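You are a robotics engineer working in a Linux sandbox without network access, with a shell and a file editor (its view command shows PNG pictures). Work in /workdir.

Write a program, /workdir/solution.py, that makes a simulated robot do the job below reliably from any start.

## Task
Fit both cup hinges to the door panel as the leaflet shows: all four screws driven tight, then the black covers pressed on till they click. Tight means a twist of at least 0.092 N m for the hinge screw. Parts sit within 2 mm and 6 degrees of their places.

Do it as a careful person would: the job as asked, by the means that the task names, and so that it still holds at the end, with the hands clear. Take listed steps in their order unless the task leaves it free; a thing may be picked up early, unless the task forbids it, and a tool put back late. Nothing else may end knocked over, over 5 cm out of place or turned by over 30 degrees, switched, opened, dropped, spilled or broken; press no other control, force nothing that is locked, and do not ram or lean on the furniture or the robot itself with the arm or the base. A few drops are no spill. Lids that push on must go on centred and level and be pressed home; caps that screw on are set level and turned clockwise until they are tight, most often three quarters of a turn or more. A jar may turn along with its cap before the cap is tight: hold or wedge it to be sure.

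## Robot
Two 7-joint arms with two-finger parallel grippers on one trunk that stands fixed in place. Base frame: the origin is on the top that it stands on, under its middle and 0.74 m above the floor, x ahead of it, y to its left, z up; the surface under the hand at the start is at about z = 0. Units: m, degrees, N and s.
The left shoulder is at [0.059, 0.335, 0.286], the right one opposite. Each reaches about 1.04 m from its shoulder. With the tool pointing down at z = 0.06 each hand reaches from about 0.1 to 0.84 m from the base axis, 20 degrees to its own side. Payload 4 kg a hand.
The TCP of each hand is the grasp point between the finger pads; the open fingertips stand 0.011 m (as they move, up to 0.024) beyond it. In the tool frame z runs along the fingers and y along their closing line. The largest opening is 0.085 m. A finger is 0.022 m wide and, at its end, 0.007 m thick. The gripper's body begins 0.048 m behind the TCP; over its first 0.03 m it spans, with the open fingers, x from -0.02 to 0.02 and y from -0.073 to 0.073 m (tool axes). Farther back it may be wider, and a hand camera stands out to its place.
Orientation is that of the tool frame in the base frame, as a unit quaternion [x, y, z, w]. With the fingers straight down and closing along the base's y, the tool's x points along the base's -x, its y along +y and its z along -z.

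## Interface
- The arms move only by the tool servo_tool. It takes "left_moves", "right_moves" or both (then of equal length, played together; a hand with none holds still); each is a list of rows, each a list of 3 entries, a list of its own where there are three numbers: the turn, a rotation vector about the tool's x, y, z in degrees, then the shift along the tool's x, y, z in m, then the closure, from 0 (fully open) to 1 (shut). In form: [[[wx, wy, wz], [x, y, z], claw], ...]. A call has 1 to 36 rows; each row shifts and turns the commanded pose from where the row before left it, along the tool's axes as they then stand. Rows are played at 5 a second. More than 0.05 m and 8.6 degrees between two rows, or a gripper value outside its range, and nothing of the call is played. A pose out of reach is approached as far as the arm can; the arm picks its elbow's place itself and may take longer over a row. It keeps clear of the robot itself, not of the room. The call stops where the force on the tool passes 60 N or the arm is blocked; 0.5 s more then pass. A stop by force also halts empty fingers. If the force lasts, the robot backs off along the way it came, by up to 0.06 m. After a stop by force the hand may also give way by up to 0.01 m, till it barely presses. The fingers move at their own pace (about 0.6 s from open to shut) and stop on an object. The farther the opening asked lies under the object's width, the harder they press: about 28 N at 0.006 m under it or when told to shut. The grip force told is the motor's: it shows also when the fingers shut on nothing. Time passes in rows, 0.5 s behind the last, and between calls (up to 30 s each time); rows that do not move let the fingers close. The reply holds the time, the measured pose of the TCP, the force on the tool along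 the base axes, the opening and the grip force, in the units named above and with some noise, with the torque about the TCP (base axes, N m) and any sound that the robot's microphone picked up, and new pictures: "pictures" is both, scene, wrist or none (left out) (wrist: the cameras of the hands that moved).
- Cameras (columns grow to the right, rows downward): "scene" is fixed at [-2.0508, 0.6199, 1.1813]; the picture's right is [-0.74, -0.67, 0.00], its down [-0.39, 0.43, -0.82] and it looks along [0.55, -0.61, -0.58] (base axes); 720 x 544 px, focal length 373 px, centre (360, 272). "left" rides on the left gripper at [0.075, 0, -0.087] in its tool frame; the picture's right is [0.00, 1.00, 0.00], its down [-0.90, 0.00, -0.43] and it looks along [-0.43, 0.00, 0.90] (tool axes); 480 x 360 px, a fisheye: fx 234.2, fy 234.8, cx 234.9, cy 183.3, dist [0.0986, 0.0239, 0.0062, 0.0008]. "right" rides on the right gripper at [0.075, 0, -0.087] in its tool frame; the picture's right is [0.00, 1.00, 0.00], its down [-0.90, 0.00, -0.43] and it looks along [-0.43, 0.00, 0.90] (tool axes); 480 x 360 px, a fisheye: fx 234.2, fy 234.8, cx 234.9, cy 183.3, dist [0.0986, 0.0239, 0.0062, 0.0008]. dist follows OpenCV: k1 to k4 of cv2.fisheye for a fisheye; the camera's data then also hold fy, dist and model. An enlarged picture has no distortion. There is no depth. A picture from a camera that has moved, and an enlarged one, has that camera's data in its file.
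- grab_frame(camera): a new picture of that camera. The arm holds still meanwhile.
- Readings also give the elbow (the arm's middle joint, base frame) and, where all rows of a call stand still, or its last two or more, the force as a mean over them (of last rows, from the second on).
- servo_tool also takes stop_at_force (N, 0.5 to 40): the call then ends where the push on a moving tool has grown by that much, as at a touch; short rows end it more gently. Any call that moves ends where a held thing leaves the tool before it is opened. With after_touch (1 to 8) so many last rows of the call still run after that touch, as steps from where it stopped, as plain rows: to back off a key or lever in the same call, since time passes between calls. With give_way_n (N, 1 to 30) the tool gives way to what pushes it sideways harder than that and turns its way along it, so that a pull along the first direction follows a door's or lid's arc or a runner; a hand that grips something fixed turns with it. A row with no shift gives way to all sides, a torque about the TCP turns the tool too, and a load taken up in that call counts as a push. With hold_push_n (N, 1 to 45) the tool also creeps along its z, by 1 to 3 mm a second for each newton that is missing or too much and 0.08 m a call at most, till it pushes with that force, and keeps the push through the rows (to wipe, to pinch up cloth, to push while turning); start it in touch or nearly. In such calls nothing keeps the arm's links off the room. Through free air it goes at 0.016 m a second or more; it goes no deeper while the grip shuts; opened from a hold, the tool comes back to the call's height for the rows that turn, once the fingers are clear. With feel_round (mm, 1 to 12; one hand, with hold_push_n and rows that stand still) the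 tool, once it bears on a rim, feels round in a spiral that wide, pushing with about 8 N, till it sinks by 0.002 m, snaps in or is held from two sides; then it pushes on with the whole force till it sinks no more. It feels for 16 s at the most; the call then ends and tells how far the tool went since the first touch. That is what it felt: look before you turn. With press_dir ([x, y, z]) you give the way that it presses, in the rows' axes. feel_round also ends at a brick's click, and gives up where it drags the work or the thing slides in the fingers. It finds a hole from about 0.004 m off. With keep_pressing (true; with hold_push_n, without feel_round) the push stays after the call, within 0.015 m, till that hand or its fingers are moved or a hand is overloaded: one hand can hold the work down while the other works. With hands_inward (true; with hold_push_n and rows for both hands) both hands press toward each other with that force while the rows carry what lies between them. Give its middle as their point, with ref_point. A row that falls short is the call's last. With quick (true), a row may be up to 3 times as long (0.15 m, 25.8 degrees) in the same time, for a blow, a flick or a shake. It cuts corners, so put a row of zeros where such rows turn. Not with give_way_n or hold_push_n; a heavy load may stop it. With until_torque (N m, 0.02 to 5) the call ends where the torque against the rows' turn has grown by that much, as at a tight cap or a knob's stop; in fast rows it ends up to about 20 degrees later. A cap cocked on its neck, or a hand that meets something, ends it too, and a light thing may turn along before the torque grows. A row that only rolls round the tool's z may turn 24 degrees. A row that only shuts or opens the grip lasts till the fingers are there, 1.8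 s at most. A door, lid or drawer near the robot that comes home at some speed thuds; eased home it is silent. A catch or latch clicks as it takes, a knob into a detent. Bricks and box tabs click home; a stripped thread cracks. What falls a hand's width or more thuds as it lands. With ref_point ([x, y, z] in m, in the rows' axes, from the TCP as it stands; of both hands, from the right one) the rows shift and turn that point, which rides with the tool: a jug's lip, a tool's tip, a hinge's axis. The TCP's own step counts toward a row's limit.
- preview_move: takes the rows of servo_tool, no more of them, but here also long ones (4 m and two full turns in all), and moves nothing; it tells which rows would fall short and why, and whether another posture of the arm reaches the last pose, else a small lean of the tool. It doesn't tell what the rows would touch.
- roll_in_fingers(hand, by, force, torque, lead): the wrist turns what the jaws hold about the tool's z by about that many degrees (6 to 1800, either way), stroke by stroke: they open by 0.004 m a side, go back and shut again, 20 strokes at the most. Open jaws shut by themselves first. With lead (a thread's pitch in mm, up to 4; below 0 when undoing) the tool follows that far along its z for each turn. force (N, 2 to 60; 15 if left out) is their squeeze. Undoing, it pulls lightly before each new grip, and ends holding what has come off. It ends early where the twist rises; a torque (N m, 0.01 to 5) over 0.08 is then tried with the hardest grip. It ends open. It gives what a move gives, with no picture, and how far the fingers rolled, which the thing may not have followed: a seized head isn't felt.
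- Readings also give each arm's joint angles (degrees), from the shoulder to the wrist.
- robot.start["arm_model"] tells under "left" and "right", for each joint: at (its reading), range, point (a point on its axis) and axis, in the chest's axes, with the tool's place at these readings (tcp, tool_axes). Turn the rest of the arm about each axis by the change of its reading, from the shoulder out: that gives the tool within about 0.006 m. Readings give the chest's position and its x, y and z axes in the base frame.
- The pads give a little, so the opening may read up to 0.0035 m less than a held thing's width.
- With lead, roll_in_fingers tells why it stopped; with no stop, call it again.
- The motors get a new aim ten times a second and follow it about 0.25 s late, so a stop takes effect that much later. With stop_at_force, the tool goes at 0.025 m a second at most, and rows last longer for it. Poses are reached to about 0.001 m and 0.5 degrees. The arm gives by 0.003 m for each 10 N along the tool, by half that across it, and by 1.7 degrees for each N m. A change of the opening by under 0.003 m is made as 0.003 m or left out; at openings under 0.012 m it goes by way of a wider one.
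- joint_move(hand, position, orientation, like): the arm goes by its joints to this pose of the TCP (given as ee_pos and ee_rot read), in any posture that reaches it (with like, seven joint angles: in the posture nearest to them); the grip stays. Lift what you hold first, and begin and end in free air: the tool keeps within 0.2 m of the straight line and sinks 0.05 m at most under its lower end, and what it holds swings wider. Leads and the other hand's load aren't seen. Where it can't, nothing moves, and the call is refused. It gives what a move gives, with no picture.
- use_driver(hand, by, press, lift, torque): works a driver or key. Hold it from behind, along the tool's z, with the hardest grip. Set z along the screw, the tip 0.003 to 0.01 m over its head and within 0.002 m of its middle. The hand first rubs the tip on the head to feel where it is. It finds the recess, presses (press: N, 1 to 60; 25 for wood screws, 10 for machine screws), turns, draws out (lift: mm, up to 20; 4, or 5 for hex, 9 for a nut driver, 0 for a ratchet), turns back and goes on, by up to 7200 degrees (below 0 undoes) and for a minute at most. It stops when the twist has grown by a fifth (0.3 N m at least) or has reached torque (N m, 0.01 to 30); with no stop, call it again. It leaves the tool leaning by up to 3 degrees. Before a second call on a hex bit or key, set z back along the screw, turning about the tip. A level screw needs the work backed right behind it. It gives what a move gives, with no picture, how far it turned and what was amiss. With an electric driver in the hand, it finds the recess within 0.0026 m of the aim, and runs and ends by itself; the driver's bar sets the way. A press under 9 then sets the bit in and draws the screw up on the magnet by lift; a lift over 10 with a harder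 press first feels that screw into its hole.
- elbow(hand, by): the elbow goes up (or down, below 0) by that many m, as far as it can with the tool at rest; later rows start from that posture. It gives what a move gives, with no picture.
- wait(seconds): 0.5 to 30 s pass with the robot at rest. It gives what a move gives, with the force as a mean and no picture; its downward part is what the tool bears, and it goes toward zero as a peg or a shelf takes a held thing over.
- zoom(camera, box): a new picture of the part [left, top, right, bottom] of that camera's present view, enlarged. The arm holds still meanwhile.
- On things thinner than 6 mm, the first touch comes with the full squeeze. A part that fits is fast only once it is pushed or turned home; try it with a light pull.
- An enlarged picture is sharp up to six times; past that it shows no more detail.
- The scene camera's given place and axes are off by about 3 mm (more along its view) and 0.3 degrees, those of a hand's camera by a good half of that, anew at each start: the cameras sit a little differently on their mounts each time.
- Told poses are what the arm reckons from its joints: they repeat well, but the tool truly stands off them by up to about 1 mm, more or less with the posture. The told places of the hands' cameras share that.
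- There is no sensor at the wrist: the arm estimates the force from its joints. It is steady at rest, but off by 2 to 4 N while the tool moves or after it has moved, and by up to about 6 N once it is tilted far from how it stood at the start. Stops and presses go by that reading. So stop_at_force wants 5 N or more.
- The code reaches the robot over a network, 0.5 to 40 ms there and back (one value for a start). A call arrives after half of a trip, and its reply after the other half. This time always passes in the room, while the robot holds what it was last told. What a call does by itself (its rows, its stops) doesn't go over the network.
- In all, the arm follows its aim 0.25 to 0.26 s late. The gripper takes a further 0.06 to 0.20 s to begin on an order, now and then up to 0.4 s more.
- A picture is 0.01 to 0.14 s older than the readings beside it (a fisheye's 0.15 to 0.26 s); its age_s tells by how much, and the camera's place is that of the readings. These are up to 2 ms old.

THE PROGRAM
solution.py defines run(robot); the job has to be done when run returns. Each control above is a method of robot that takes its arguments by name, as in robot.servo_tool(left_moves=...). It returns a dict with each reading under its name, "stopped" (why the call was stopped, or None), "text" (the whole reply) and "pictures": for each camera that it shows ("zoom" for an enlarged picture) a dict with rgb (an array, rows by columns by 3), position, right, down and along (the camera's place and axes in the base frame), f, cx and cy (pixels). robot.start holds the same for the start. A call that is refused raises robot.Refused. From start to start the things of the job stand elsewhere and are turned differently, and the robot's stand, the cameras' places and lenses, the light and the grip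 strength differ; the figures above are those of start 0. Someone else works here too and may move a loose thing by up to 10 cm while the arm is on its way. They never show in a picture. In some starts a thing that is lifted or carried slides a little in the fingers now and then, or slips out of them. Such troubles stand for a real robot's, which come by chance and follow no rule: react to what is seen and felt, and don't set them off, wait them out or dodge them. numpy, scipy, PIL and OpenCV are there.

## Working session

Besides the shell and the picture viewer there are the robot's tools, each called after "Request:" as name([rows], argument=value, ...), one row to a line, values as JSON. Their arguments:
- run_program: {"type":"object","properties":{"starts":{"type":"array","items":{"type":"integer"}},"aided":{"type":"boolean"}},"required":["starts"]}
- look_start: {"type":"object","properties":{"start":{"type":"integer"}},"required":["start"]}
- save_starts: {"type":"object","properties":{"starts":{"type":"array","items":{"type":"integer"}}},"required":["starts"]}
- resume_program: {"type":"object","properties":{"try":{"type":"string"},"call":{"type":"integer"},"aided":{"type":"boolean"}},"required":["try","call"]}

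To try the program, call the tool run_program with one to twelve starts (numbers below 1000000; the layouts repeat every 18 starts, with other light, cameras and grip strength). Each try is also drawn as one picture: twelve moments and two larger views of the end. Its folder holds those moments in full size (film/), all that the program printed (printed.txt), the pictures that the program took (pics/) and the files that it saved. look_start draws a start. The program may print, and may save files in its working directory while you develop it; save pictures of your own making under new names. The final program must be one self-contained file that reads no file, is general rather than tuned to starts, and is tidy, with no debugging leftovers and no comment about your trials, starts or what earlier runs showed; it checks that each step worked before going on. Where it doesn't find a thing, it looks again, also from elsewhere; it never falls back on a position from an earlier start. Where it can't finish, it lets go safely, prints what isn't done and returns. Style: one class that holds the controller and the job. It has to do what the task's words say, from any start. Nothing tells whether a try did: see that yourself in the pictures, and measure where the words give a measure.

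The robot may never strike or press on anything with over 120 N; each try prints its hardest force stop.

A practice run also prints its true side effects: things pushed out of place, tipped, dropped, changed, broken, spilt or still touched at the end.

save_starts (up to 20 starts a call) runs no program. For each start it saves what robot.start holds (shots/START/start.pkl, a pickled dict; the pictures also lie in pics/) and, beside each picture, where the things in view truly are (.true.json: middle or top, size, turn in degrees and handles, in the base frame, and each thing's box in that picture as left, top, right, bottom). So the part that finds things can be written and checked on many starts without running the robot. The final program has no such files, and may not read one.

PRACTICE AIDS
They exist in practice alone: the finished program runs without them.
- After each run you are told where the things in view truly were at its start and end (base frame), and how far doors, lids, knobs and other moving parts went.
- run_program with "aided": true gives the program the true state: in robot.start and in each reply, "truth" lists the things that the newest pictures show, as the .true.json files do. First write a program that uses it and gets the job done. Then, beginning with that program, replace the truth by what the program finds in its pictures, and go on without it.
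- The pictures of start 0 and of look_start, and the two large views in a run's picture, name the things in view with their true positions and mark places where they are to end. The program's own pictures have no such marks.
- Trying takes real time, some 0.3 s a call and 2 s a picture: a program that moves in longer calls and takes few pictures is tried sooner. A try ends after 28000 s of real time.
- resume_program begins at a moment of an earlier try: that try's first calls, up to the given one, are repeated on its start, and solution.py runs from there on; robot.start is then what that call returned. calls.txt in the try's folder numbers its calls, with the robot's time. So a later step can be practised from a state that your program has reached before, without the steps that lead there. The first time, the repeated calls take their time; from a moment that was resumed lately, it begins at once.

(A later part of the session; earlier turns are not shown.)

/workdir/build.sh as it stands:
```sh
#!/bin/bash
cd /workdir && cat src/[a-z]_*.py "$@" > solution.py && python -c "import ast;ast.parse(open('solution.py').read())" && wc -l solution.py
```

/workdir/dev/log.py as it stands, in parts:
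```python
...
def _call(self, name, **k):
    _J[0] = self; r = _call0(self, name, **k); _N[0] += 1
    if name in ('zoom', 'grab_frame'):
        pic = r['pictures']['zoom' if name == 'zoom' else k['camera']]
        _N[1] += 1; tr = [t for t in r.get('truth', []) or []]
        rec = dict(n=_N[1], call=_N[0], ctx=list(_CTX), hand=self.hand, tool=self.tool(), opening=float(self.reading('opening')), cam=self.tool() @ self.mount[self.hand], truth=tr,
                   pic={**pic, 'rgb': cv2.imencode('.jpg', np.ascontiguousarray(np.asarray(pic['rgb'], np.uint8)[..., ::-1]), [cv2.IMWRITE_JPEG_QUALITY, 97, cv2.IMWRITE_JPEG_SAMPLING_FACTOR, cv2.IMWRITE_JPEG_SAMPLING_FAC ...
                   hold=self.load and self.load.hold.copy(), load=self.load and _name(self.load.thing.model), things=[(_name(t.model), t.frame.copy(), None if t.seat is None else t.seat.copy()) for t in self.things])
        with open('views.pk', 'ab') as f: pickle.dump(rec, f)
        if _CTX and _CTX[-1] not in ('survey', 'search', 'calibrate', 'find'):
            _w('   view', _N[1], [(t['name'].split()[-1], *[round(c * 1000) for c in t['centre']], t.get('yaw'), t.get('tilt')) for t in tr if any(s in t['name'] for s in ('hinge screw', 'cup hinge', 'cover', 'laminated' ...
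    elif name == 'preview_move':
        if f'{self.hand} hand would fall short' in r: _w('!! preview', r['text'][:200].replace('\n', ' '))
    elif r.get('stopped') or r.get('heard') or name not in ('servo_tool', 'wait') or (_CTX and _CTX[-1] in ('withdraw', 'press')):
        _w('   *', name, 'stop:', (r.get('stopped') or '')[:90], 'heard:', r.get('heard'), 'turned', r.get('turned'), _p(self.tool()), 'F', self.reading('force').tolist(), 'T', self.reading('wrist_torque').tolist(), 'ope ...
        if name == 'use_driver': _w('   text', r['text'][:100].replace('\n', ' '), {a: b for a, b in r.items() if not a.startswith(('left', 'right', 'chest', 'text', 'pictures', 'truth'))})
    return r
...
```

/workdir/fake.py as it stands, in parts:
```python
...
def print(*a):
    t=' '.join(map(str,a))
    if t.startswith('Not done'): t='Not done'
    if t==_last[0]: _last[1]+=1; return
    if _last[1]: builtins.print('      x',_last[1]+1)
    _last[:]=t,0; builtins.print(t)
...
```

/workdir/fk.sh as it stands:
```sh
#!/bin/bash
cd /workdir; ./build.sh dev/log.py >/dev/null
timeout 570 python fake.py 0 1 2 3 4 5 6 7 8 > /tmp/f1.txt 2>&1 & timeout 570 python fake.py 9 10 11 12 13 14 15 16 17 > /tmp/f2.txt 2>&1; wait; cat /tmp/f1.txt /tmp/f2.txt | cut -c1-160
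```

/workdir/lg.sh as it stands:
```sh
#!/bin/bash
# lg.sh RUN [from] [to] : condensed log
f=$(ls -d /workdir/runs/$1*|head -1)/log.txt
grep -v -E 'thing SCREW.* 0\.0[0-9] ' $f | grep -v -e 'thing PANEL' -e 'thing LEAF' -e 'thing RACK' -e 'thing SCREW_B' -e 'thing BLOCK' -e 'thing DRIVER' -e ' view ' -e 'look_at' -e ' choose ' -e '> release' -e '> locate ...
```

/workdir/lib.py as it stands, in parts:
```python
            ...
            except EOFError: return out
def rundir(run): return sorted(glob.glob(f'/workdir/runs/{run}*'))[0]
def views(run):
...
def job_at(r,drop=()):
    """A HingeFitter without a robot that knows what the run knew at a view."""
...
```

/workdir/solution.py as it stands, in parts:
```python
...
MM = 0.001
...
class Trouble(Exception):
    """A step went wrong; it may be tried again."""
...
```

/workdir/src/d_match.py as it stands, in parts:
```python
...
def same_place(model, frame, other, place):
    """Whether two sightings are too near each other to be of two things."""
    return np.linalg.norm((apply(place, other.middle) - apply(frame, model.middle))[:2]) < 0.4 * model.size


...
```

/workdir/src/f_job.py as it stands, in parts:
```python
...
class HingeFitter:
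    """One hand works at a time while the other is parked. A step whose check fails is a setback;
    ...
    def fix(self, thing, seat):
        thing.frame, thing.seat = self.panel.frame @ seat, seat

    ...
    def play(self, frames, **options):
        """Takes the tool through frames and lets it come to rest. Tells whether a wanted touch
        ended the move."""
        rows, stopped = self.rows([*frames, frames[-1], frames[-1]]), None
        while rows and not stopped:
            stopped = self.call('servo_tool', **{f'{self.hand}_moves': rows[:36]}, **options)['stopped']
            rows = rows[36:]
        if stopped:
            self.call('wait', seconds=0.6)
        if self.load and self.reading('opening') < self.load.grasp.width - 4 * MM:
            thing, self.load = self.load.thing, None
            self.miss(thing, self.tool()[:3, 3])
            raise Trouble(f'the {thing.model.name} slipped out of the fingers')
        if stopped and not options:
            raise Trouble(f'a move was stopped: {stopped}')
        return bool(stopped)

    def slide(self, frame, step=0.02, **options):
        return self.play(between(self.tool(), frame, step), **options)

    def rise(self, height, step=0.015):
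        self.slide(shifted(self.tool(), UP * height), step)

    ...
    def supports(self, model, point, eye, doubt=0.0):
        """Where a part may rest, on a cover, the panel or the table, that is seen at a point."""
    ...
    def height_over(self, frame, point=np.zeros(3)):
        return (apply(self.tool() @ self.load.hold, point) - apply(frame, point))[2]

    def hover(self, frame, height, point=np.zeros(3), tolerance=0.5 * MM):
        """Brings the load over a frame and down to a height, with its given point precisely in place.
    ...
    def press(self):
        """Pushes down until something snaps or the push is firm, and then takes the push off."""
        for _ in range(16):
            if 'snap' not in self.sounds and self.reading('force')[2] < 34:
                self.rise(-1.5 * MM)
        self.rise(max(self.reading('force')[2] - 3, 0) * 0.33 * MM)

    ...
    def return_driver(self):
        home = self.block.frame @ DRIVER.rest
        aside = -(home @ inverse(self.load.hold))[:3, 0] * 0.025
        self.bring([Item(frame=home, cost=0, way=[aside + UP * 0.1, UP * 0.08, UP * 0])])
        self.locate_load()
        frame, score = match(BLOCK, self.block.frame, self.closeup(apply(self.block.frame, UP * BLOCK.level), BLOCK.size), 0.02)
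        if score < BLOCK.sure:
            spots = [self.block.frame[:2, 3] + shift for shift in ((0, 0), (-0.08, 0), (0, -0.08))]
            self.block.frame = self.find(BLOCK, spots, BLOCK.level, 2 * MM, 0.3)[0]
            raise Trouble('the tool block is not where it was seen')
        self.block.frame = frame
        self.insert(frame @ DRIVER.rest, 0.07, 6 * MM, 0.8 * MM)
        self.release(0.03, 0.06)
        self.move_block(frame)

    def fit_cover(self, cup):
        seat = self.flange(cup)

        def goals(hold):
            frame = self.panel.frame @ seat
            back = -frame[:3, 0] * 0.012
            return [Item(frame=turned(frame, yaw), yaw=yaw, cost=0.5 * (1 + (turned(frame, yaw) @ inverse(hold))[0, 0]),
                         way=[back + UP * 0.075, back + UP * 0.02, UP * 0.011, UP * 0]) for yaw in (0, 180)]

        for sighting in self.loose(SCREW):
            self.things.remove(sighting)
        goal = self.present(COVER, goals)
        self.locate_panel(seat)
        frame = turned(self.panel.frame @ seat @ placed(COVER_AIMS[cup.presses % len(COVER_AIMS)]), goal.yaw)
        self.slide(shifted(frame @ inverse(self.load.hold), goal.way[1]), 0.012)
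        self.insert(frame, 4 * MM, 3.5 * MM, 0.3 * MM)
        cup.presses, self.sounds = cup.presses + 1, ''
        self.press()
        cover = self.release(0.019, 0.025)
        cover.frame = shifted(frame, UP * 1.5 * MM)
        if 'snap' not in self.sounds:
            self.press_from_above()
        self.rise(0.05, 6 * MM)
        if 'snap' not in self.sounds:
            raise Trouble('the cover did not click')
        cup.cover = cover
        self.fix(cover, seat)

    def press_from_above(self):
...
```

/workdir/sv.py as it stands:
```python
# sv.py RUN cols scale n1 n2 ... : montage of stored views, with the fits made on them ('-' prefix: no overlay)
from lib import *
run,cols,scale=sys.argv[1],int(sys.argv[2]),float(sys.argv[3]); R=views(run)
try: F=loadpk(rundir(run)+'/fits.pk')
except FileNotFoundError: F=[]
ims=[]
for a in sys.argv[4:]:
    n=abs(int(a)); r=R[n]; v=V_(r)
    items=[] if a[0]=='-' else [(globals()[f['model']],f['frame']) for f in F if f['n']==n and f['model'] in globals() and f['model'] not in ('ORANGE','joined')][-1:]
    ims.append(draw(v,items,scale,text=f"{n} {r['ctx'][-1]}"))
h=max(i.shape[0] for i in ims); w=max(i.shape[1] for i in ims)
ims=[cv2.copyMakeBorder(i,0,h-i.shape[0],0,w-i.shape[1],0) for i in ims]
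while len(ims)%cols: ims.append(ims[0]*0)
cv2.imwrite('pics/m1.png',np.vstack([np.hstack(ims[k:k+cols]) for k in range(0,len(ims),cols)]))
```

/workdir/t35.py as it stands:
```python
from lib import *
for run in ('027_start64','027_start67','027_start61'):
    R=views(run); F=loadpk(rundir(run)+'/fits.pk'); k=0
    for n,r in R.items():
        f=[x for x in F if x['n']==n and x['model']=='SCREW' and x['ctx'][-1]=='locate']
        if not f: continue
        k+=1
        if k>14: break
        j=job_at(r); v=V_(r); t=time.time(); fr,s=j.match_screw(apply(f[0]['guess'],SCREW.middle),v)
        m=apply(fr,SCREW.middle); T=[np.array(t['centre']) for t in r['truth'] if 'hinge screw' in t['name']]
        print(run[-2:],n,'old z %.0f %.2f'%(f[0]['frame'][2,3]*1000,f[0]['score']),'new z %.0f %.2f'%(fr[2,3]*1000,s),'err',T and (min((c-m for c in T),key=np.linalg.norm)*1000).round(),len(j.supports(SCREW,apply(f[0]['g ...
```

```bash
cd /workdir && sed -i 's/< 0.4 \* model.size/< 0.44 * model.size/' src/d_match.py && sed -i "s/for run in (.*/for run in ('027_start64',):/; s/if k>14: break/if k<=14 or k>20: continue/" t35.py && python t35.py; sed -n 70,120p fake.py; ./fk.sh
```

```text
64 83 old z 4 0.06 new z 22 0.00 err [ -13. -151.  -18.] 2
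64 84 old z 4 0.08 new z 22 0.00 err [164. -23.   4.] 2
64 85 old z 14 0.21 new z 4 0.24 err [ 0. -0. -0.] 2
64 86 old z 14 0.16 new z 4 0.20 err [ 1. -1. -0.] 2
64 87 old z 14 0.16 new z 4 0.15 err [ 1. -0. -0.] 2
64 88 old z 14 0.16 new z 4 0.20 err [ 1. -0. -0.] 2
    def take(s,o):
        s.robot.width=o.grasp.width
        print('  take',o.thing.model.name,(o.thing.frame[:2,3]*1000).round(),o.hand[0],'pose',tool_pose(o.stops[0][0])[3:].round(),'->',tool_pose(o.stops[1][0])[3:].round(),'cost %.1f'%o.total,'RELAY' if len(o.goal.way)==2 else '','%.0fs'%(time.process_time()-T0)) if V or o.total>6 else s.line.append(o.thing.model.name[0]+o.hand[0]+'*'*(len(o.goal.way)==2))
        return super().take(o)
    def feel(s,height,force=8,step=4*MM):
        if s.load:
            m=s.load.thing.model; z=(s.tool()@s.load.hold)[2,3]; height=max(height,{HINGE:.0065,SCREW:.0224 if (s.tool()@s.load.hold)[2,2]<.9 else .0313,DRIVER:.006,COVER:.018}[m]-z)
        return super().feel(height,force,step)
    def call(s,name,**k):
        if name=='use_driver': s.rise(-.019); return s.state
        return super().call(name,**k)
refine=lambda m,f,*a,**k:(f,1.0)
match=lambda m,f,*a,**k:(f,1.0)
best_fit=lambda fits:(l:=list(fits))[len(l)//2]
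V=len(sys.argv)==2
import builtins
_last=['',0]
def print(*a):
    t=' '.join(map(str,a))
    if t.startswith('Not done'): t='Not done'
    if t==_last[0]: _last[1]+=1; return
    if _last[1]: builtins.print('      x',_last[1]+1)
    _last[:]=t,0; builtins.print(t)
for n in map(int,sys.argv[1:]):
    T0=time.process_time(); r=Fake(pickle.load(open(f'shots/{n}/start.pkl','rb'))); j=Blind(r); j.truth=world(n); j.line=[]
    print('layout',n); j.run(); print('  ',' '.join(j.line),'sim %.0f cpu %.0f'%(r.t,time.process_time()-T0))
layout 0
Trying to set the right screw of the right hinge: no way to take the screw was found.
   hl hl sr* sl* sl* sr sr sr* sr sr* sr dl cl cr* cr sim 735 cpu 55
layout 1
   hr hl sr* sr sr* sl sr sl dl cl* cl cl* cl sim 651 cpu 54
layout 2
   hr hr sl sl sl* sl sr dl cl cr* cr sim 583 cpu 39
layout 3
   joint_move left [ 64. -15. 106.  92.  15.  84. -14.] [0.27 0.63 0.35]
   hl hr sl* sr sr* sr* sl sr sr dl cr* cr cl* cl sim 755 cpu 61
layout 4
   joint_move right [ 64. -14. 109.  93.  13.  83. -12.] [ 0.26 -0.63  0.35]
   hl hl sl sr sr sr dl cl cl* cl sim 525 cpu 28
layout 5
  take screw [150. 499.] l pose [176. -35.] -> [-30. -35.] cost 6.3 RELAY 12s
  take screw [159. 455.] l pose [79. 40.] -> [120.  40.] cost 8.8 RELAY 24s
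   hl hl sl* sl sl sl sl dl cl* cl cl* cl sim 654 cpu 44
layout 6
  take screw [342.  59.] l pose [-120.   62.] -> [ 34. -17.] cost 6.6  42s
   hr hr sl* sr sr* sr* sl sr dl cl cl sim 667 cpu 49
layout 7
   joint_move right [-118.  -36.  -62.   98.  -32.   99. -125.] [ 0.35 -0.35  0.36]
   joint_move left [ 63. -32.  83.  92.  32.  92. -35.] [0.27 0.63 0.35]
  take screw [ -17. -104.] l pose [162. -35.] -> [150. -35.] cost 7.1 RELAY 29s
  take cover [ 29. -98.] r pose [-148.   60.] -> [ 0. 60.] cost 15.5 RELAY 50s
   hl hl sl* sl sl* sl sl sr* sr dl cr cr sim 674 cpu 53
layout 8
   joint_move left [ 67. -12. 113.  93.  11.  83. -11.] [0.27 0.62 0.35]
   joint_move right [ 62. -29.  86.  92.  29.  90. -31.] [ 0.27 -0.63  0.35]
   hl hl sl* sr* sl* sl sl sr sr dl cl* cl cl sim 663 cpu 49
layout 9
   joint_move right [ 71. -10. 118.  93.   9.  82.  -9.] [ 0.27 -0.62  0.35]
   hl hl sl* sl* sl sl* sl sl sr dl cl cl sim 634 cpu 43
layout 10
Trying to set the left screw of the right hinge: no way to take the screw was found.
   hr hr cl* sr* sl* sl sr sl sl* sr dl cl cl sim 686 cpu 52
layout 11
   hl hl sl* sl* sl* sl sl sl sr dl cl cl sim 631 cpu 45
layout 12
   hr hr sr sr* sl* sl* sr sr sr* sr dl cl cl sim 660 cpu 50
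layout 13
   hl hl sl* sr* sr* sr sr sr sr dl cr* cr cl* cl sim 653 cpu 52
layout 14
   joint_move left [ 63. -15. 105.  93.  15.  84. -14.] [0.26 0.63 0.35]
   hl hr sl sl sl sr* sr dl cl cl sim 563 cpu 28
layout 15
   hl hl sr* sl* sl sl* sr sr sr dl cr* cr cr* cr sim 681 cpu 44
layout 16
  take cover [ 70. 100.] r pose [-3. 40.] -> [-30.  40.] cost 6.4 RELAY 50s
   hl hl sl sr* sl* sl* sr sl sl dl cl cr sim 722 cpu 52
layout 17
   hr hr sr* sl sr* sl sr sr dl cl cl sim 628 cpu 38
```

Request:
run_program(starts=[72], aided=true)

```text
start 72: the program ran to its end; ended at 1091 s after 668 calls; force stops 0; side effects: none; picture: runs/032_start72/film.png
truly, at the start (base frame, m): laminated door panel middle [0.305, 0.115, 0.009], turned -90.0 degrees; cup hinge middle [0.303, -0.138, 0.038], turned 154.0 degrees; cup hinge middle [0.408, -0.087, 0.038], turned -86.0 degrees; hinge screw middle [0.079, 0.067, 0.004], turned -77.0 degrees; hinge screw middle [0.193, -0.195, 0.004], turned 51.0 degrees; hinge screw middle [0.107, -0.022, 0.003], turned 76.0 degrees; hinge screw middle [0.091, 0.038, 0.003], turned 84.0 degrees; hinge cover middle [0.098, -0.13, 0.005], turned 176.0 degrees; hinge cover middle [0.49, -0.203, 0.005], turned 146.0 degrees; door hinges leaflet middle [0.556, 0.133, 0.133], turned -92.0 degrees; electric cross screwdriver middle [0.38, 0.332, 0.159], turned 0.0 degrees; plywood drawer bottom middle [0.422, -0.32, 0.084], turned -90.0 degrees; way bar (green end pushed in: it drives in; red: o middle [0.38, 0.327, 0.108], slid to 0.005 (shut -0.005, open 0.005); electric cross screwdriver shaft middle [0.38, 0.333, 0.055], turned to -0.0 degrees (shut 0.0, open 360.0); long divider middle [0.389, -0.32, 0.032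], turned -90.0 degrees; long divider middle [0.353, -0.32, 0.032], turned -90.0 degrees
truly, at the end (base frame, m): laminated door panel middle [0.305, 0.115, 0.009], turned -90.0 degrees; cup hinge middle [0.382, 0.201, 0.044], turned -90.0 degrees; cup hinge middle [0.383, 0.03, 0.044], turned -90.0 degrees; hinge screw middle [0.373, 0.178, 0.015], turned 162.0 degrees; hinge screw middle [0.373, 0.223, 0.015], turned 160.0 degrees; hinge cover middle [0.373, 0.2, 0.023], turned 90.0 degrees; hinge cover middle [0.374, 0.03, 0.023], turned -90.0 degrees; oak drawer front middle [0.189, -0.565, 0.031], turned -90.0 degrees; left drawer side middle [0.331, -0.73, 0.031], turned -92.0 degrees; electric cross screwdriver middle [0.38, 0.335, 0.159], turned 0.0 degrees; cross screwdriver middle [0.3, 0.413, 0.015], turned 0.0 degrees; dovetailed drawer leaflet middle [0.589, -0.64, 0.133], turned -90.0 degrees; plywood drawer bottom middle [0.422, -0.32, 0.084], turned -90.0 degrees; short divider middle [0.281, -0.32, 0.032], turned -90.0 degrees; short divider middle [0.245, -0.32, 0.032], turned -90.0 degrees; tool block middle [0.378, 0.333, 0.035], turned 0.0 degrees
truly, parts that move: way bar (green end pushed in: it drives in; red: o slides from -5 (shut) to 5 (open) mm: 5 at the start, 5 to 5 on the way, 5 at the end; electric cross screwdriver shaft turns from 0 (shut) to 360 (open) degrees: -0 at the start, -7528 to -0 on the way, -7527.9 at the end
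Trying to put the driver back: the driver did not go in.
Trying to press the cover on the left hinge: a move was stopped: stopped in row 3 (left hand): the held thing left the tool; the commanded pose is now the measured one.
sim 1091.2 real 1271 calls [668, 125]
```

```bash
cd /workdir
grep -n -E '!!|grip' runs/032_start72/log.txt | cut -c1-40,120-200 | grep -E '!!|grip' | awk '!/grip/ || NR%8==0' | head -20; grep -n '!! TROUBLE' runs/032_start72/log.txt | cut -c1-100; W=190 ./lg.sh 032 770 1100 | grep -v -e 'refine COVER' -e ' thing ' | head -90
```

```text
604: 810.0 c493  !! TROUBLE in insert : 
736:1015.4 c620  !! TROUBLE in press_fro the tool; the commanded pose is now the measured one
604: 810.0 c493  !! TROUBLE in insert : the driver did not go in
736:1015.4 c620  !! TROUBLE in press_from_above : a move was stopped: stopped in row 3 (left hand): 
 777.7 c472 * use_driver stop: the twist has grown heard: click turned 0.0 (370.9 221.7 220.4|32 -1) F [-0.2, 0.1, -5.1]
 787.1 c480 fit v106 best_guess DRIVER (374.5 223.2 62.7|-148.6 0.7 0.3) 0.52 from 
 787.1 c480 hold True (-1.5 -0.1 199.6|-0.0 0.1 -180.0) off (0.5 0.1 -0.6|0.0 -0.1 0.0) open 0.042 grip 43.0
 787.1 c480 > return_driver l
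 795.4 c484 at l (354.9 331.3 305.6|-180 0) J [-21, 0, -20, 107, 0, 73, 0]
 795.4 c486 fit v108 best_guess DRIVER (356.0 331.6 106.0|0.5 -0.9 0.1) 0.54 from 
 795.4 c486 hold True (0.3 -0.3 199.6|0.0 0.6 -179.9) off (2.3 0.3 -0.6|-0.0 -0.6 0.1) open 0.042 grip 42.8
 795.4 c487 fit v109 match BLOCK (378.5 332.3 0.0|-0.0 0.0 0.0) 0.78
 800.3 c489 feel False (379.9 331.8 275.6|-180 -0) F [2.8, -0.6, -0.7] load (378.6 332.1 76.0|0.1 -0.2 0.1)
 801.4 c490 hover True (381.4 332.0 275.9|-180 -1) F [2.4, 0.6, -0.7] load (378.1 332.3 76.4|0.1 0.4 0.1)
 804.0 c491 * servo_tool stop: row 11 (left hand): (381.2 332.4 259.4|-180 -1) F [2.1, 2.1, 0.6]
 805.1 c492 feel True (380.8 332.4 259.4|-180 -1) F [2.3, 2.4, 0.2] load (378.7 332.7 59.8|0.1 0.1 0.1)
 810.0 c493 !! TROUBLE in insert : the driver did not go in
 810.0 c493 > return_driver l
 811.5 c495 at l (354.9 331.6 305.8|-180 -1) J [-20, 0, -19, 107, 0, 74, 0]
 811.5 c497 fit v111 best_guess DRIVER (353.2 331.7 106.1|0.0 -0.1 0.1) 0.53 from 
 811.5 c497 hold True (0.3 -0.1 199.7|-0.0 0.6 -179.9) off (2.3 0.1 -0.7|0.0 -0.6 0.1) open 0.042 grip 43.2
 811.5 c498 fit v112 match BLOCK (378.1 332.3 0.0|0.1 0.0 0.0) 0.77
 816.4 c500 feel False (379.4 332.4 275.5|-180 -1) F [0.8, -0.5, -0.6] load (377.7 332.5 75.8|0.0 -0.1 0.1)
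 817.5 c501 hover True (379.7 333.5 275.5|-180 -1) F [0.4, -2.4, -0.7] load (378.0 332.1 75.8|0.0 -0.1 -0.4)
 826.8 c503 * servo_tool stop: row 4 (left hand): c (379.6 333.6 205.4|-180 -1) F [1.2, 0.6, -1.4]
 827.9 c504 feel True (379.7 333.6 205.4|-180 -1) F [1.1, 0.6, -1.6] load (377.2 332.2 5.7|0.0 0.2 -0.4)
 832.3 c506 > fit_cover l the right hinge
 836.6 c508 at l (267.2 629.9 350.3|-125 0) J [-46, 7, 11, 91, -2, 82, 2]
 847.1 c513 at r (489.3 -202.7 59.0|-124 -0) J [27, 38, 15, 105, -15, 38, 53]
 849.2 c515 fit v113 match_askew COVER (490.7 -203.7 0.0|56.2 0.0 0.0) 0.50
 854.3 c517 feel False (490.5 -203.0 22.3|-124 -0) F [-0.8, -0.1, 2.7] load None
 859.0 c520 hold True (0.4 0.0 19.2|-0.0 0.0 180.0) off (0.4 -0.0 0.3|0.0 0.0 0.0) open 0.066 grip 43.9
 865.9 c524 at r (364.3 29.2 112.0|0 -0) J [38, 36, -17, 97, 13, 49, 119]
 865.9 c525 fit v114 best_guess COVER (365.2 29.1 93.0|-179.5 -0.0 0.0) 0.44 from 
 865.9 c525 hold True (-0.9 -0.1 19.0|-0.0 0.0 180.0) off (-0.9 0.1 0.5|-0.0 -0.0 -0.0) open 0.066 grip 43.6
 865.9 c527 fit v116 best_guess joined (305.3 113.1 0.0|0.3 0.0 0.0) 0.49 from 
 865.9 c527 fit v116 refine joined (305.2 113.2 0.2|0.3 0.0 0.0) 0.48
 865.9 c527 fit v116 refine joined (306.0 113.8 0.2|-0.1 0.0 0.0) 0.45
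 872.1 c530 feel False (372.9 28.6 41.5|0 -0) F [0.2, -1.1, 1.9] load (373.8 28.5 22.5|-179.5 -0.0 0.0)
 875.4 c533 hover True (372.7 28.7 41.0|-0 0) F [0.2, -1.2, 1.3] load (373.6 28.6 22.0|179.9 -0.0 0.0)
 877.4 c534 * servo_tool stop: row 7 (right hand): (373.0 28.9 39.1|-0 0) F [0.3, -0.1, 1.7]
 878.5 c535 feel True (373.0 28.9 39.3|-0 0) F [0.4, -0.2, 1.4] load (373.9 28.8 20.3|179.9 -0.0 0.0)
 878.5 c535 >> press r
 887.3 c543 * servo_tool stop: heard: snap (373.4 29.1 37.3|-0 0) F [-2.8, -4.4, 22.7]
 895.0 c547 > fit_cover r the left hinge
 908.0 c550 at r (263.3 -629.8 347.6|125 -0) J [-23, 8, 39, 92, -5, 82, 7]
 910.3 c552 * joint_move stop: (263.3 -629.3 350.3|125 -0) F [-0.8, 0.5, 0.6]
 919.7 c555 at l (99.0 -129.9 65.3|176 0) J [73, 40, -18, 101, 18, 41, -97]
 919.7 c556 fit v117 match_askew COVER (97.2 -130.7 0.0|86.0 0.0 0.0) 0.59
 924.7 c558 feel False (97.3 -131.0 28.2|176 -0) F [-0.9, 0.3, 3.8] load None
 929.2 c561 hold True (0.1 0.0 27.2|-90.0 0.0 -180.0) off (-0.0 -0.1 -1.0|0.0 0.0 0.0) open 0.0228 grip 43.9
 929.2 c561 >>> set_down l
 932.5 c563 at l (294.2 25.6 84.8|-180 0) J [38, 31, -20, 116, 17, 36, -70]
 936.3 c565 feel False (295.8 23.3 50.0|-180 0) F [1.1, 0.1, 3.0] load (295.9 23.1 22.8|90.0 0.5 0.0)
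 937.4 c566 hover True (295.9 24.5 48.8|-180 0) F [0.6, -0.3, 1.8] load (296.0 24.5 21.6|90.0 0.0 0.0)
 939.7 c567 * servo_tool stop: row 9 (left hand): c (295.2 24.1 45.1|180 -0) F [1.2, 1.0, 2.8]
 940.8 c568 feel True (295.3 24.0 45.1|-180 -0) F [1.2, 0.9, 2.6] load (295.4 24.0 17.9|90.0 0.0 0.1)
 950.0 c573 at l (295.5 23.5 79.0|-90 0) J [56, 30, 6, 116, -5, 34, -138]
 951.5 c575 fit v118 match_askew COVER (297.2 23.2 18.2|89.5 0.0 0.0) 0.61
 956.6 c577 feel False (297.3 23.3 39.8|-91 0) F [-1.0, 1.3, 1.9] load None
 961.1 c580 hold True (0.1 0.0 19.2|-0.0 0.0 180.0) off (0.1 -0.0 0.3|0.0 0.0 0.0) open 0.066 grip 44.3
 973.4 c585 at l (362.2 199.1 112.2|-0 -0) J [-2, 25, -33, 123, 23, 38, 133]
 973.4 c586 fit v119 best_guess COVER (362.0 199.3 92.6|179.7 0.2 -0.3) 0.76 from 
 973.4 c586 hold True (0.3 0.1 19.6|-0.0 -0.1 180.0) off (0.3 -0.1 -0.1|0.0 0.1 -0.0) open 0.066 grip 44.0
 973.4 c588 fit v121 best_guess joined (306.0 115.2 0.0|-0.2 0.0 0.0) 0.50 from 
 973.4 c588 fit v121 refine joined (305.9 115.3 -0.2|-0.3 0.0 0.0) 0.49
 973.4 c588 fit v121 refine joined (305.9 115.3 -0.2|-0.4 0.0 0.0) 0.45
 979.8 c591 feel False (374.3 199.6 41.5|-0 0) F [0.3, 0.3, 3.3] load (374.0 199.6 21.9|179.8 0.0 0.2)
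 980.9 c592 hover True (374.4 199.5 41.6|-0 0) F [-0.4, 0.0, 2.2] load (374.1 199.7 22.0|179.8 0.0 -0.3)
 982.8 c593 * servo_tool stop: row 7 (left hand): c (375.3 199.3 39.4|-0 0) F [-1.0, -0.1, 2.2]
 983.9 c594 feel True (375.4 199.3 39.4|-0 0) F [-0.9, 0.1, 2.1] load (375.1 199.5 19.8|179.8 0.0 -0.3)
 983.9 c594 >> press l
1000.1 c607 >> press_from_above l
1003.5 c609 * servo_tool stop: row 7 (left hand): c (375.2 199.7 51.5|0 -0) F [-0.4, 0.7, 3.0]
1004.5 c610 feel True (375.2 199.7 51.5|0 -0) F [-0.4, 0.6, 2.8] load None
1004.5 c610 >>> press l
1012.3 c617 * servo_tool stop: heard: snap (374.9 199.2 49.4|0 -0) F [-4.3, 2.2, 25.7]
1015.4 c620 > fit_cover l the left hinge
1026.4 c625 at l (373.2 199.4 79.3|-180 -0) J [20, 26, -3, 124, 2, 30, -24]
1027.9 c627 fit v122 match_askew COVER (373.8 199.0 19.3|179.7 0.0 0.0) 0.35
1032.9 c629 feel False (374.3 199.1 40.8|180 0) F [-0.4, 1.2, 4.0] load None
1037.6 c632 * servo_tool stop: heard: pop (373.5 199.5 79.4|180 -0) F [0.0, 1.3, 0.5]
1037.6 c632 hold True (0.2 0.0 19.1|180.0 0.0 180.0) off (-0.2 0.0 0.4|0.0 0.0 0.0) open 0.066 grip 43.9
1046.2 c636 at l (361.9 199.6 111.7|0 0) J [-11, 28, -45, 123, 31, 40, 124]
1046.2 c637 fit v123 best_guess COVER (361.8 199.7 91.4|0.2 0.7 -0.1) 0.67 from 
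1046.2 c637 hold True (0.1 0.2 20.3|180.0 -0.7 -180.0) off (-0.1 0.2 -0.8|0.0 0.7 0.0) open 0.066 grip 42.9
1046.2 c639 fit v125 best_guess joined (306.4 115.6 0.0|0.0 0.0 0.0) 0.51 from 
1046.2 c639 fit v125 refine joined (306.5 115.6 -0.2|0.1 0.0 0.0) 0.51
1046.2 c639 fit v125 refine joined (306.4 115.7 -0.2|-0.1 0.0 0.0) 0.48
1052.4 c642 feel False (373.0 200.4 43.1|0 -1) F [-0.1, 1.9, 2.7] load (373.1 200.7 22.8|0.2 0.1 0.5)
1064.5 c653 hover True (372.8 200.4 42.3|0 -1) F [-0.1, 2.1, 2.5] load (373.1 200.5 22.0|0.2 -0.4 -0.1)
1066.7 c654 * servo_tool stop: row 8 (left hand): c (373.2 200.3 40.2|0 -1) F [-0.6, 2.5, 3.5]
1067.8 c655 feel True (373.3 200.3 40.2|0 -1) F [-0.7, 2.5, 3.3] load (373.6 200.4 19.9|0.2 -0.4 -0.1)
1067.8 c655 >> press l
```

```bash
cd /workdir && awk '$1>=983.9 && $1<=1016' runs/032_start72/log.txt | grep servo | sed 's/\* servo_tool stop: *//; s/heard: None turned None//; s/open.*//' | cut -c1-130; for r in 027_start69 027_start71; do grep -B4 'driver did not go in' runs/$r/log.txt | grep -v servo | cut -c1-150; done; grep -h -A0 'feel True.*|.*load' runs/027*/log.txt | awk -F'load' '{print $2}' | grep -E ' [4-7]\.[0-9]\|' | wc -l; python sv.py 032 2 0.9 109 112 -n
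```

```text
 985.0 c595      (375.4 199.2 39.4|-0 0) F [-1.3, 0.2, 4.7] T [0.11, -0.24, 0.26] 
 986.1 c596      (375.4 199.2 39.4|-0 0) F [-2.1, 0.8, 10.0] T [0.12, -0.13, 0.25] 
 987.2 c597      (375.5 199.2 39.4|-0 0) F [-2.6, 1.1, 12.8] T [0.09, -0.11, 0.22] 
 988.3 c598      (375.5 199.1 39.4|-0 0) F [-1.9, 1.6, 17.5] T [0.07, -0.08, 0.23] 
 989.4 c599      (375.5 199.1 39.4|-0 0) F [-2.2, 1.9, 20.1] T [0.06, -0.05, 0.23] 
 990.5 c600      (375.5 199.1 39.3|-0 0) F [-3.1, 0.7, 25.2] T [0.09, 0.01, 0.27] 
 991.7 c601      (375.6 199.0 39.0|-0 0) F [-3.7, 0.8, 27.9] T [0.11, 0.01, 0.27] 
 992.8 c602      (375.7 199.0 38.9|-0 0) F [-4.3, 0.8, 30.1] T [0.11, -0.04, 0.28] 
 993.9 c603      (375.7 198.9 38.1|-0 -0) F [-5.0, 1.2, 33.6] T [0.13, -0.06, 0.26] 
 995.0 c604      (375.9 199.0 37.5|-0 -0) F [-5.4, 1.3, 34.8] T [0.11, -0.08, 0.25] 
 996.1 c605      (375.4 199.1 37.5|-0 -0) F [-1.8, -0.5, 9.1] T [0.1, -0.27, 0.18] 
1003.5 c609     stopped in row 7 (left hand): the force on the tool changed by as much as was asked; the c  (375.2 199.7 51.5|0 -0
1005.6 c611      (375.3 199.7 51.4|0 -0) F [-0.5, 0.8, 4.6] T [-0.02, -0.15, 0.22] 
1006.8 c612      (375.3 199.6 51.2|0 -0) F [-1.7, 1.2, 9.8] T [0.0, -0.14, 0.23] 
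1007.9 c613      (375.4 199.5 51.0|0 -0) F [-2.2, 1.2, 12.6] T [0.01, -0.12, 0.26] 
1009.0 c614      (375.2 199.5 50.9|0 -0) F [-2.7, 1.4, 15.2] T [0.04, -0.11, 0.27] 
1010.1 c615      (375.2 199.3 50.6|0 -0) F [-3.6, 1.7, 20.1] T [0.05, -0.1, 0.27] 
1011.2 c616      (375.3 199.3 50.5|0 -0) F [-4.3, 0.5, 23.1] T [0.05, -0.06, 0.32] 
1012.3 c617     heard: snap turned None (374.9 199.2 49.4|0 -0) F [-4.3, 2.2, 25.7] T [0.12, -0.07, 0.29] 
1013.4 c618      (375.2 199.7 50.1|0 -0) F [-1.0, 1.1, 6.3] T [0.09, -0.2, 0.17] 
1014.3 c619     stopped in row 3 (left hand): the held thing left the tool; the commanded pose is now the   (374.7 199.6 58.0|0 -0
 908.0 c590     feel False (382.1 332.0 284.7|-180 -1) F [-0.7, -0.5, -1.5] load (379.8 331.9 76.6|0.1 -0.1 -0.0)
 909.1 c591     hover True (382.2 332.2 283.8|-180 -1) F [-0.1, -0.3, -1.7] load (379.9 332.1 75.7|0.1 -0.1 -0.0)
 913.1 c593     feel True (381.4 332.9 267.2|-180 -1) F [-1.2, 0.7, -2.9] load (379.1 333.3 59.1|0.1 -0.1 0.1)
 918.2 c594  !! TROUBLE in insert : the driver did not go in
 921.0 c554     feel False (432.0 282.8 275.6|-180 -1) F [1.0, -1.5, -3.1] load (429.4 283.3 76.2|-0.0 -0.2 0.1)
 922.1 c555     hover True (431.9 282.8 275.6|-180 -1) F [1.1, -1.6, -3.0] load (428.9 283.3 76.2|-0.0 -0.1 0.1)
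 926.1 c557     feel True (431.7 284.0 258.6|-180 -1) F [1.3, -1.3, -2.8] load (428.7 283.3 59.2|-0.0 -0.1 -0.2)
 931.2 c558  !! TROUBLE in insert : the driver did not go in
16Traceback (most recent call last):
  File "/workdir/sv.py", line 8, in <module>
    n=abs(int(a)); r=R[n]; v=V_(r)
          ~~~^^^
ValueError: invalid literal for int() with base 10: '-n'
```

View /workdir/pics/m1.png

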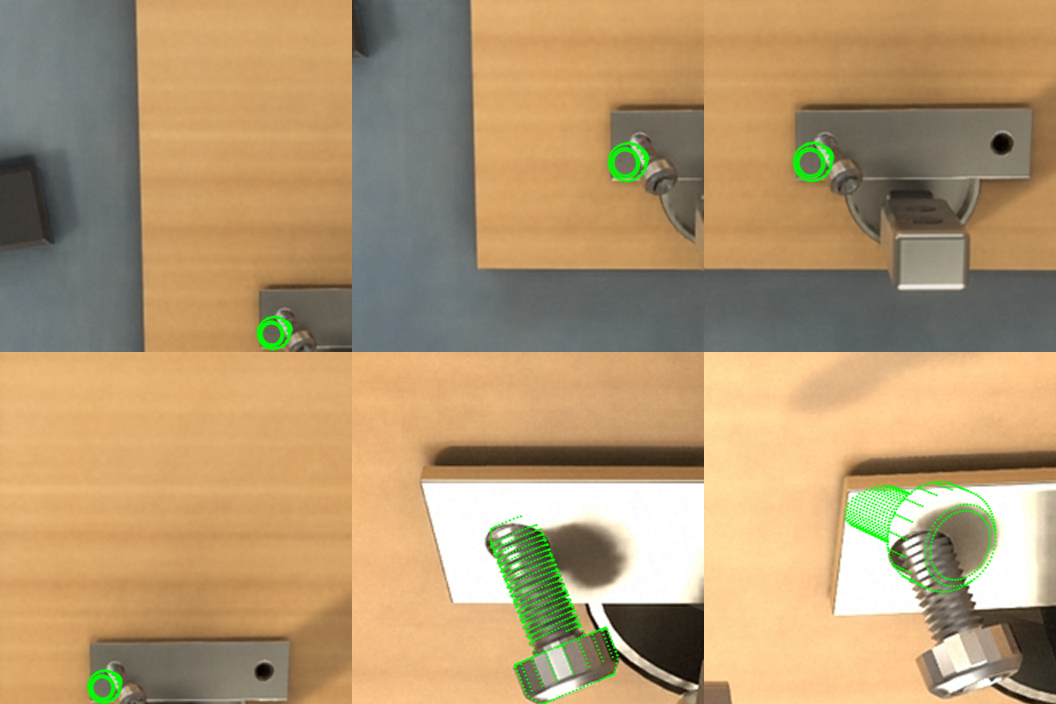

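```bash
cd /workdir && python sv.py 032 3 0.8 -107 107 109
```

```text
(no output)
```

View /workdir/pics/m1.png

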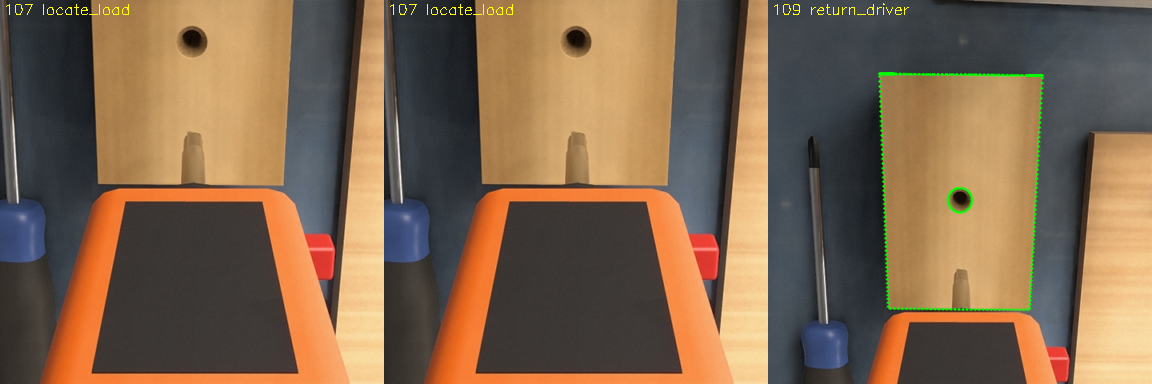

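```bash
cd /workdir && cat > ed.py <<'E'
def edit(p,*pairs):
    s=open(p).read()
    for a,b in pairs:
        assert s.count(a)==1,(p,s.count(a),a)
        s=s.replace(a,b)
    open(p,'w').write(s)
def between(p,a,b,new):
    s=open(p).read(); i=s.index(a); j=s.index(b,i+1); open(p,'w').write(s[:i]+new+s[j:])
J='/workdir/src/f_job.py'
E
python - <<'E'
from ed import *
edit(J,
('''        if stopped and not options:
''','''        if stopped and not self.load and 'left the tool' in stopped:
            return self.slide(frames[-1], 6 * MM, **options)  # it was only something that the fingertips pressed on
        if stopped and not options:
'''),
("6 * MM, 0.8 * MM)","6 * MM, 0.6 * MM, force=10)"),
('''        cup.presses, self.sounds = cup.presses + 1, ''
''','''        self.hover(frame, self.height_over(frame), tolerance=0.3 * MM)
        cup.presses, self.sounds = cup.presses + 1, ''
'''),
('''        self.rise(0.05, 6 * MM)
        if 'snap' not in self.sounds:
            raise Trouble('the cover did not click')
        cup.cover = cover
        self.fix(cover, seat)
''','''        if 'snap' in self.sounds:
            cup.cover = cover
            self.fix(cover, seat)
        self.rise(0.06, 6 * MM)
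        if not cup.cover:
            raise Trouble('the cover did not click')
'''),
('''        self.press()
        self.rise(0.02, 4 * MM)
''','''        self.press()
'''))
E
./build.sh dev/log.py; grep -n "def press_from_above" -A6 solution.py
```

```text
1799 solution.py
1650:    def press_from_above(self):
1651-        """Presses on a cover with the fingertips; between the pads it slides under a hard push."""
1652-        self.grip(0.046)
1653-        self.feel(-0.02, 6, 2 * MM)
1654-        self.press()
1655-
1656-    def wake(self):
```

```bash
cd /workdir
cat > res.py <<'E'
# res.py RUNPREFIX : troubles per run
import sys,glob,re,collections
for d in sorted(glob.glob('/workdir/runs/'+sys.argv[1]+'*')):
    L=open(d+'/log.txt').read().split('\n'); out=[]
    for l in L:
        if '!! TROUBLE' in l or 'Traceback' in l or '!! preview' in l or 'press_from_above' in l: out.append(l.split()[0].split('.')[0]+':'+re.sub(r'.*(TROUBLE in|!!|>) ?','',l).replace('the ','')[:48])
    print(d[-10:],L[-2].split()[0],'FALSE',sum('FALSE from locate' in l for l in L),'grip',max(map(float,re.findall(r'grip ([\d.]+)',' '.join(L))),default=0),'|',' | '.join(out[:14]),'...%d'%len(out) if len(out)>14 else '')
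E
```

```text
(no output)
```

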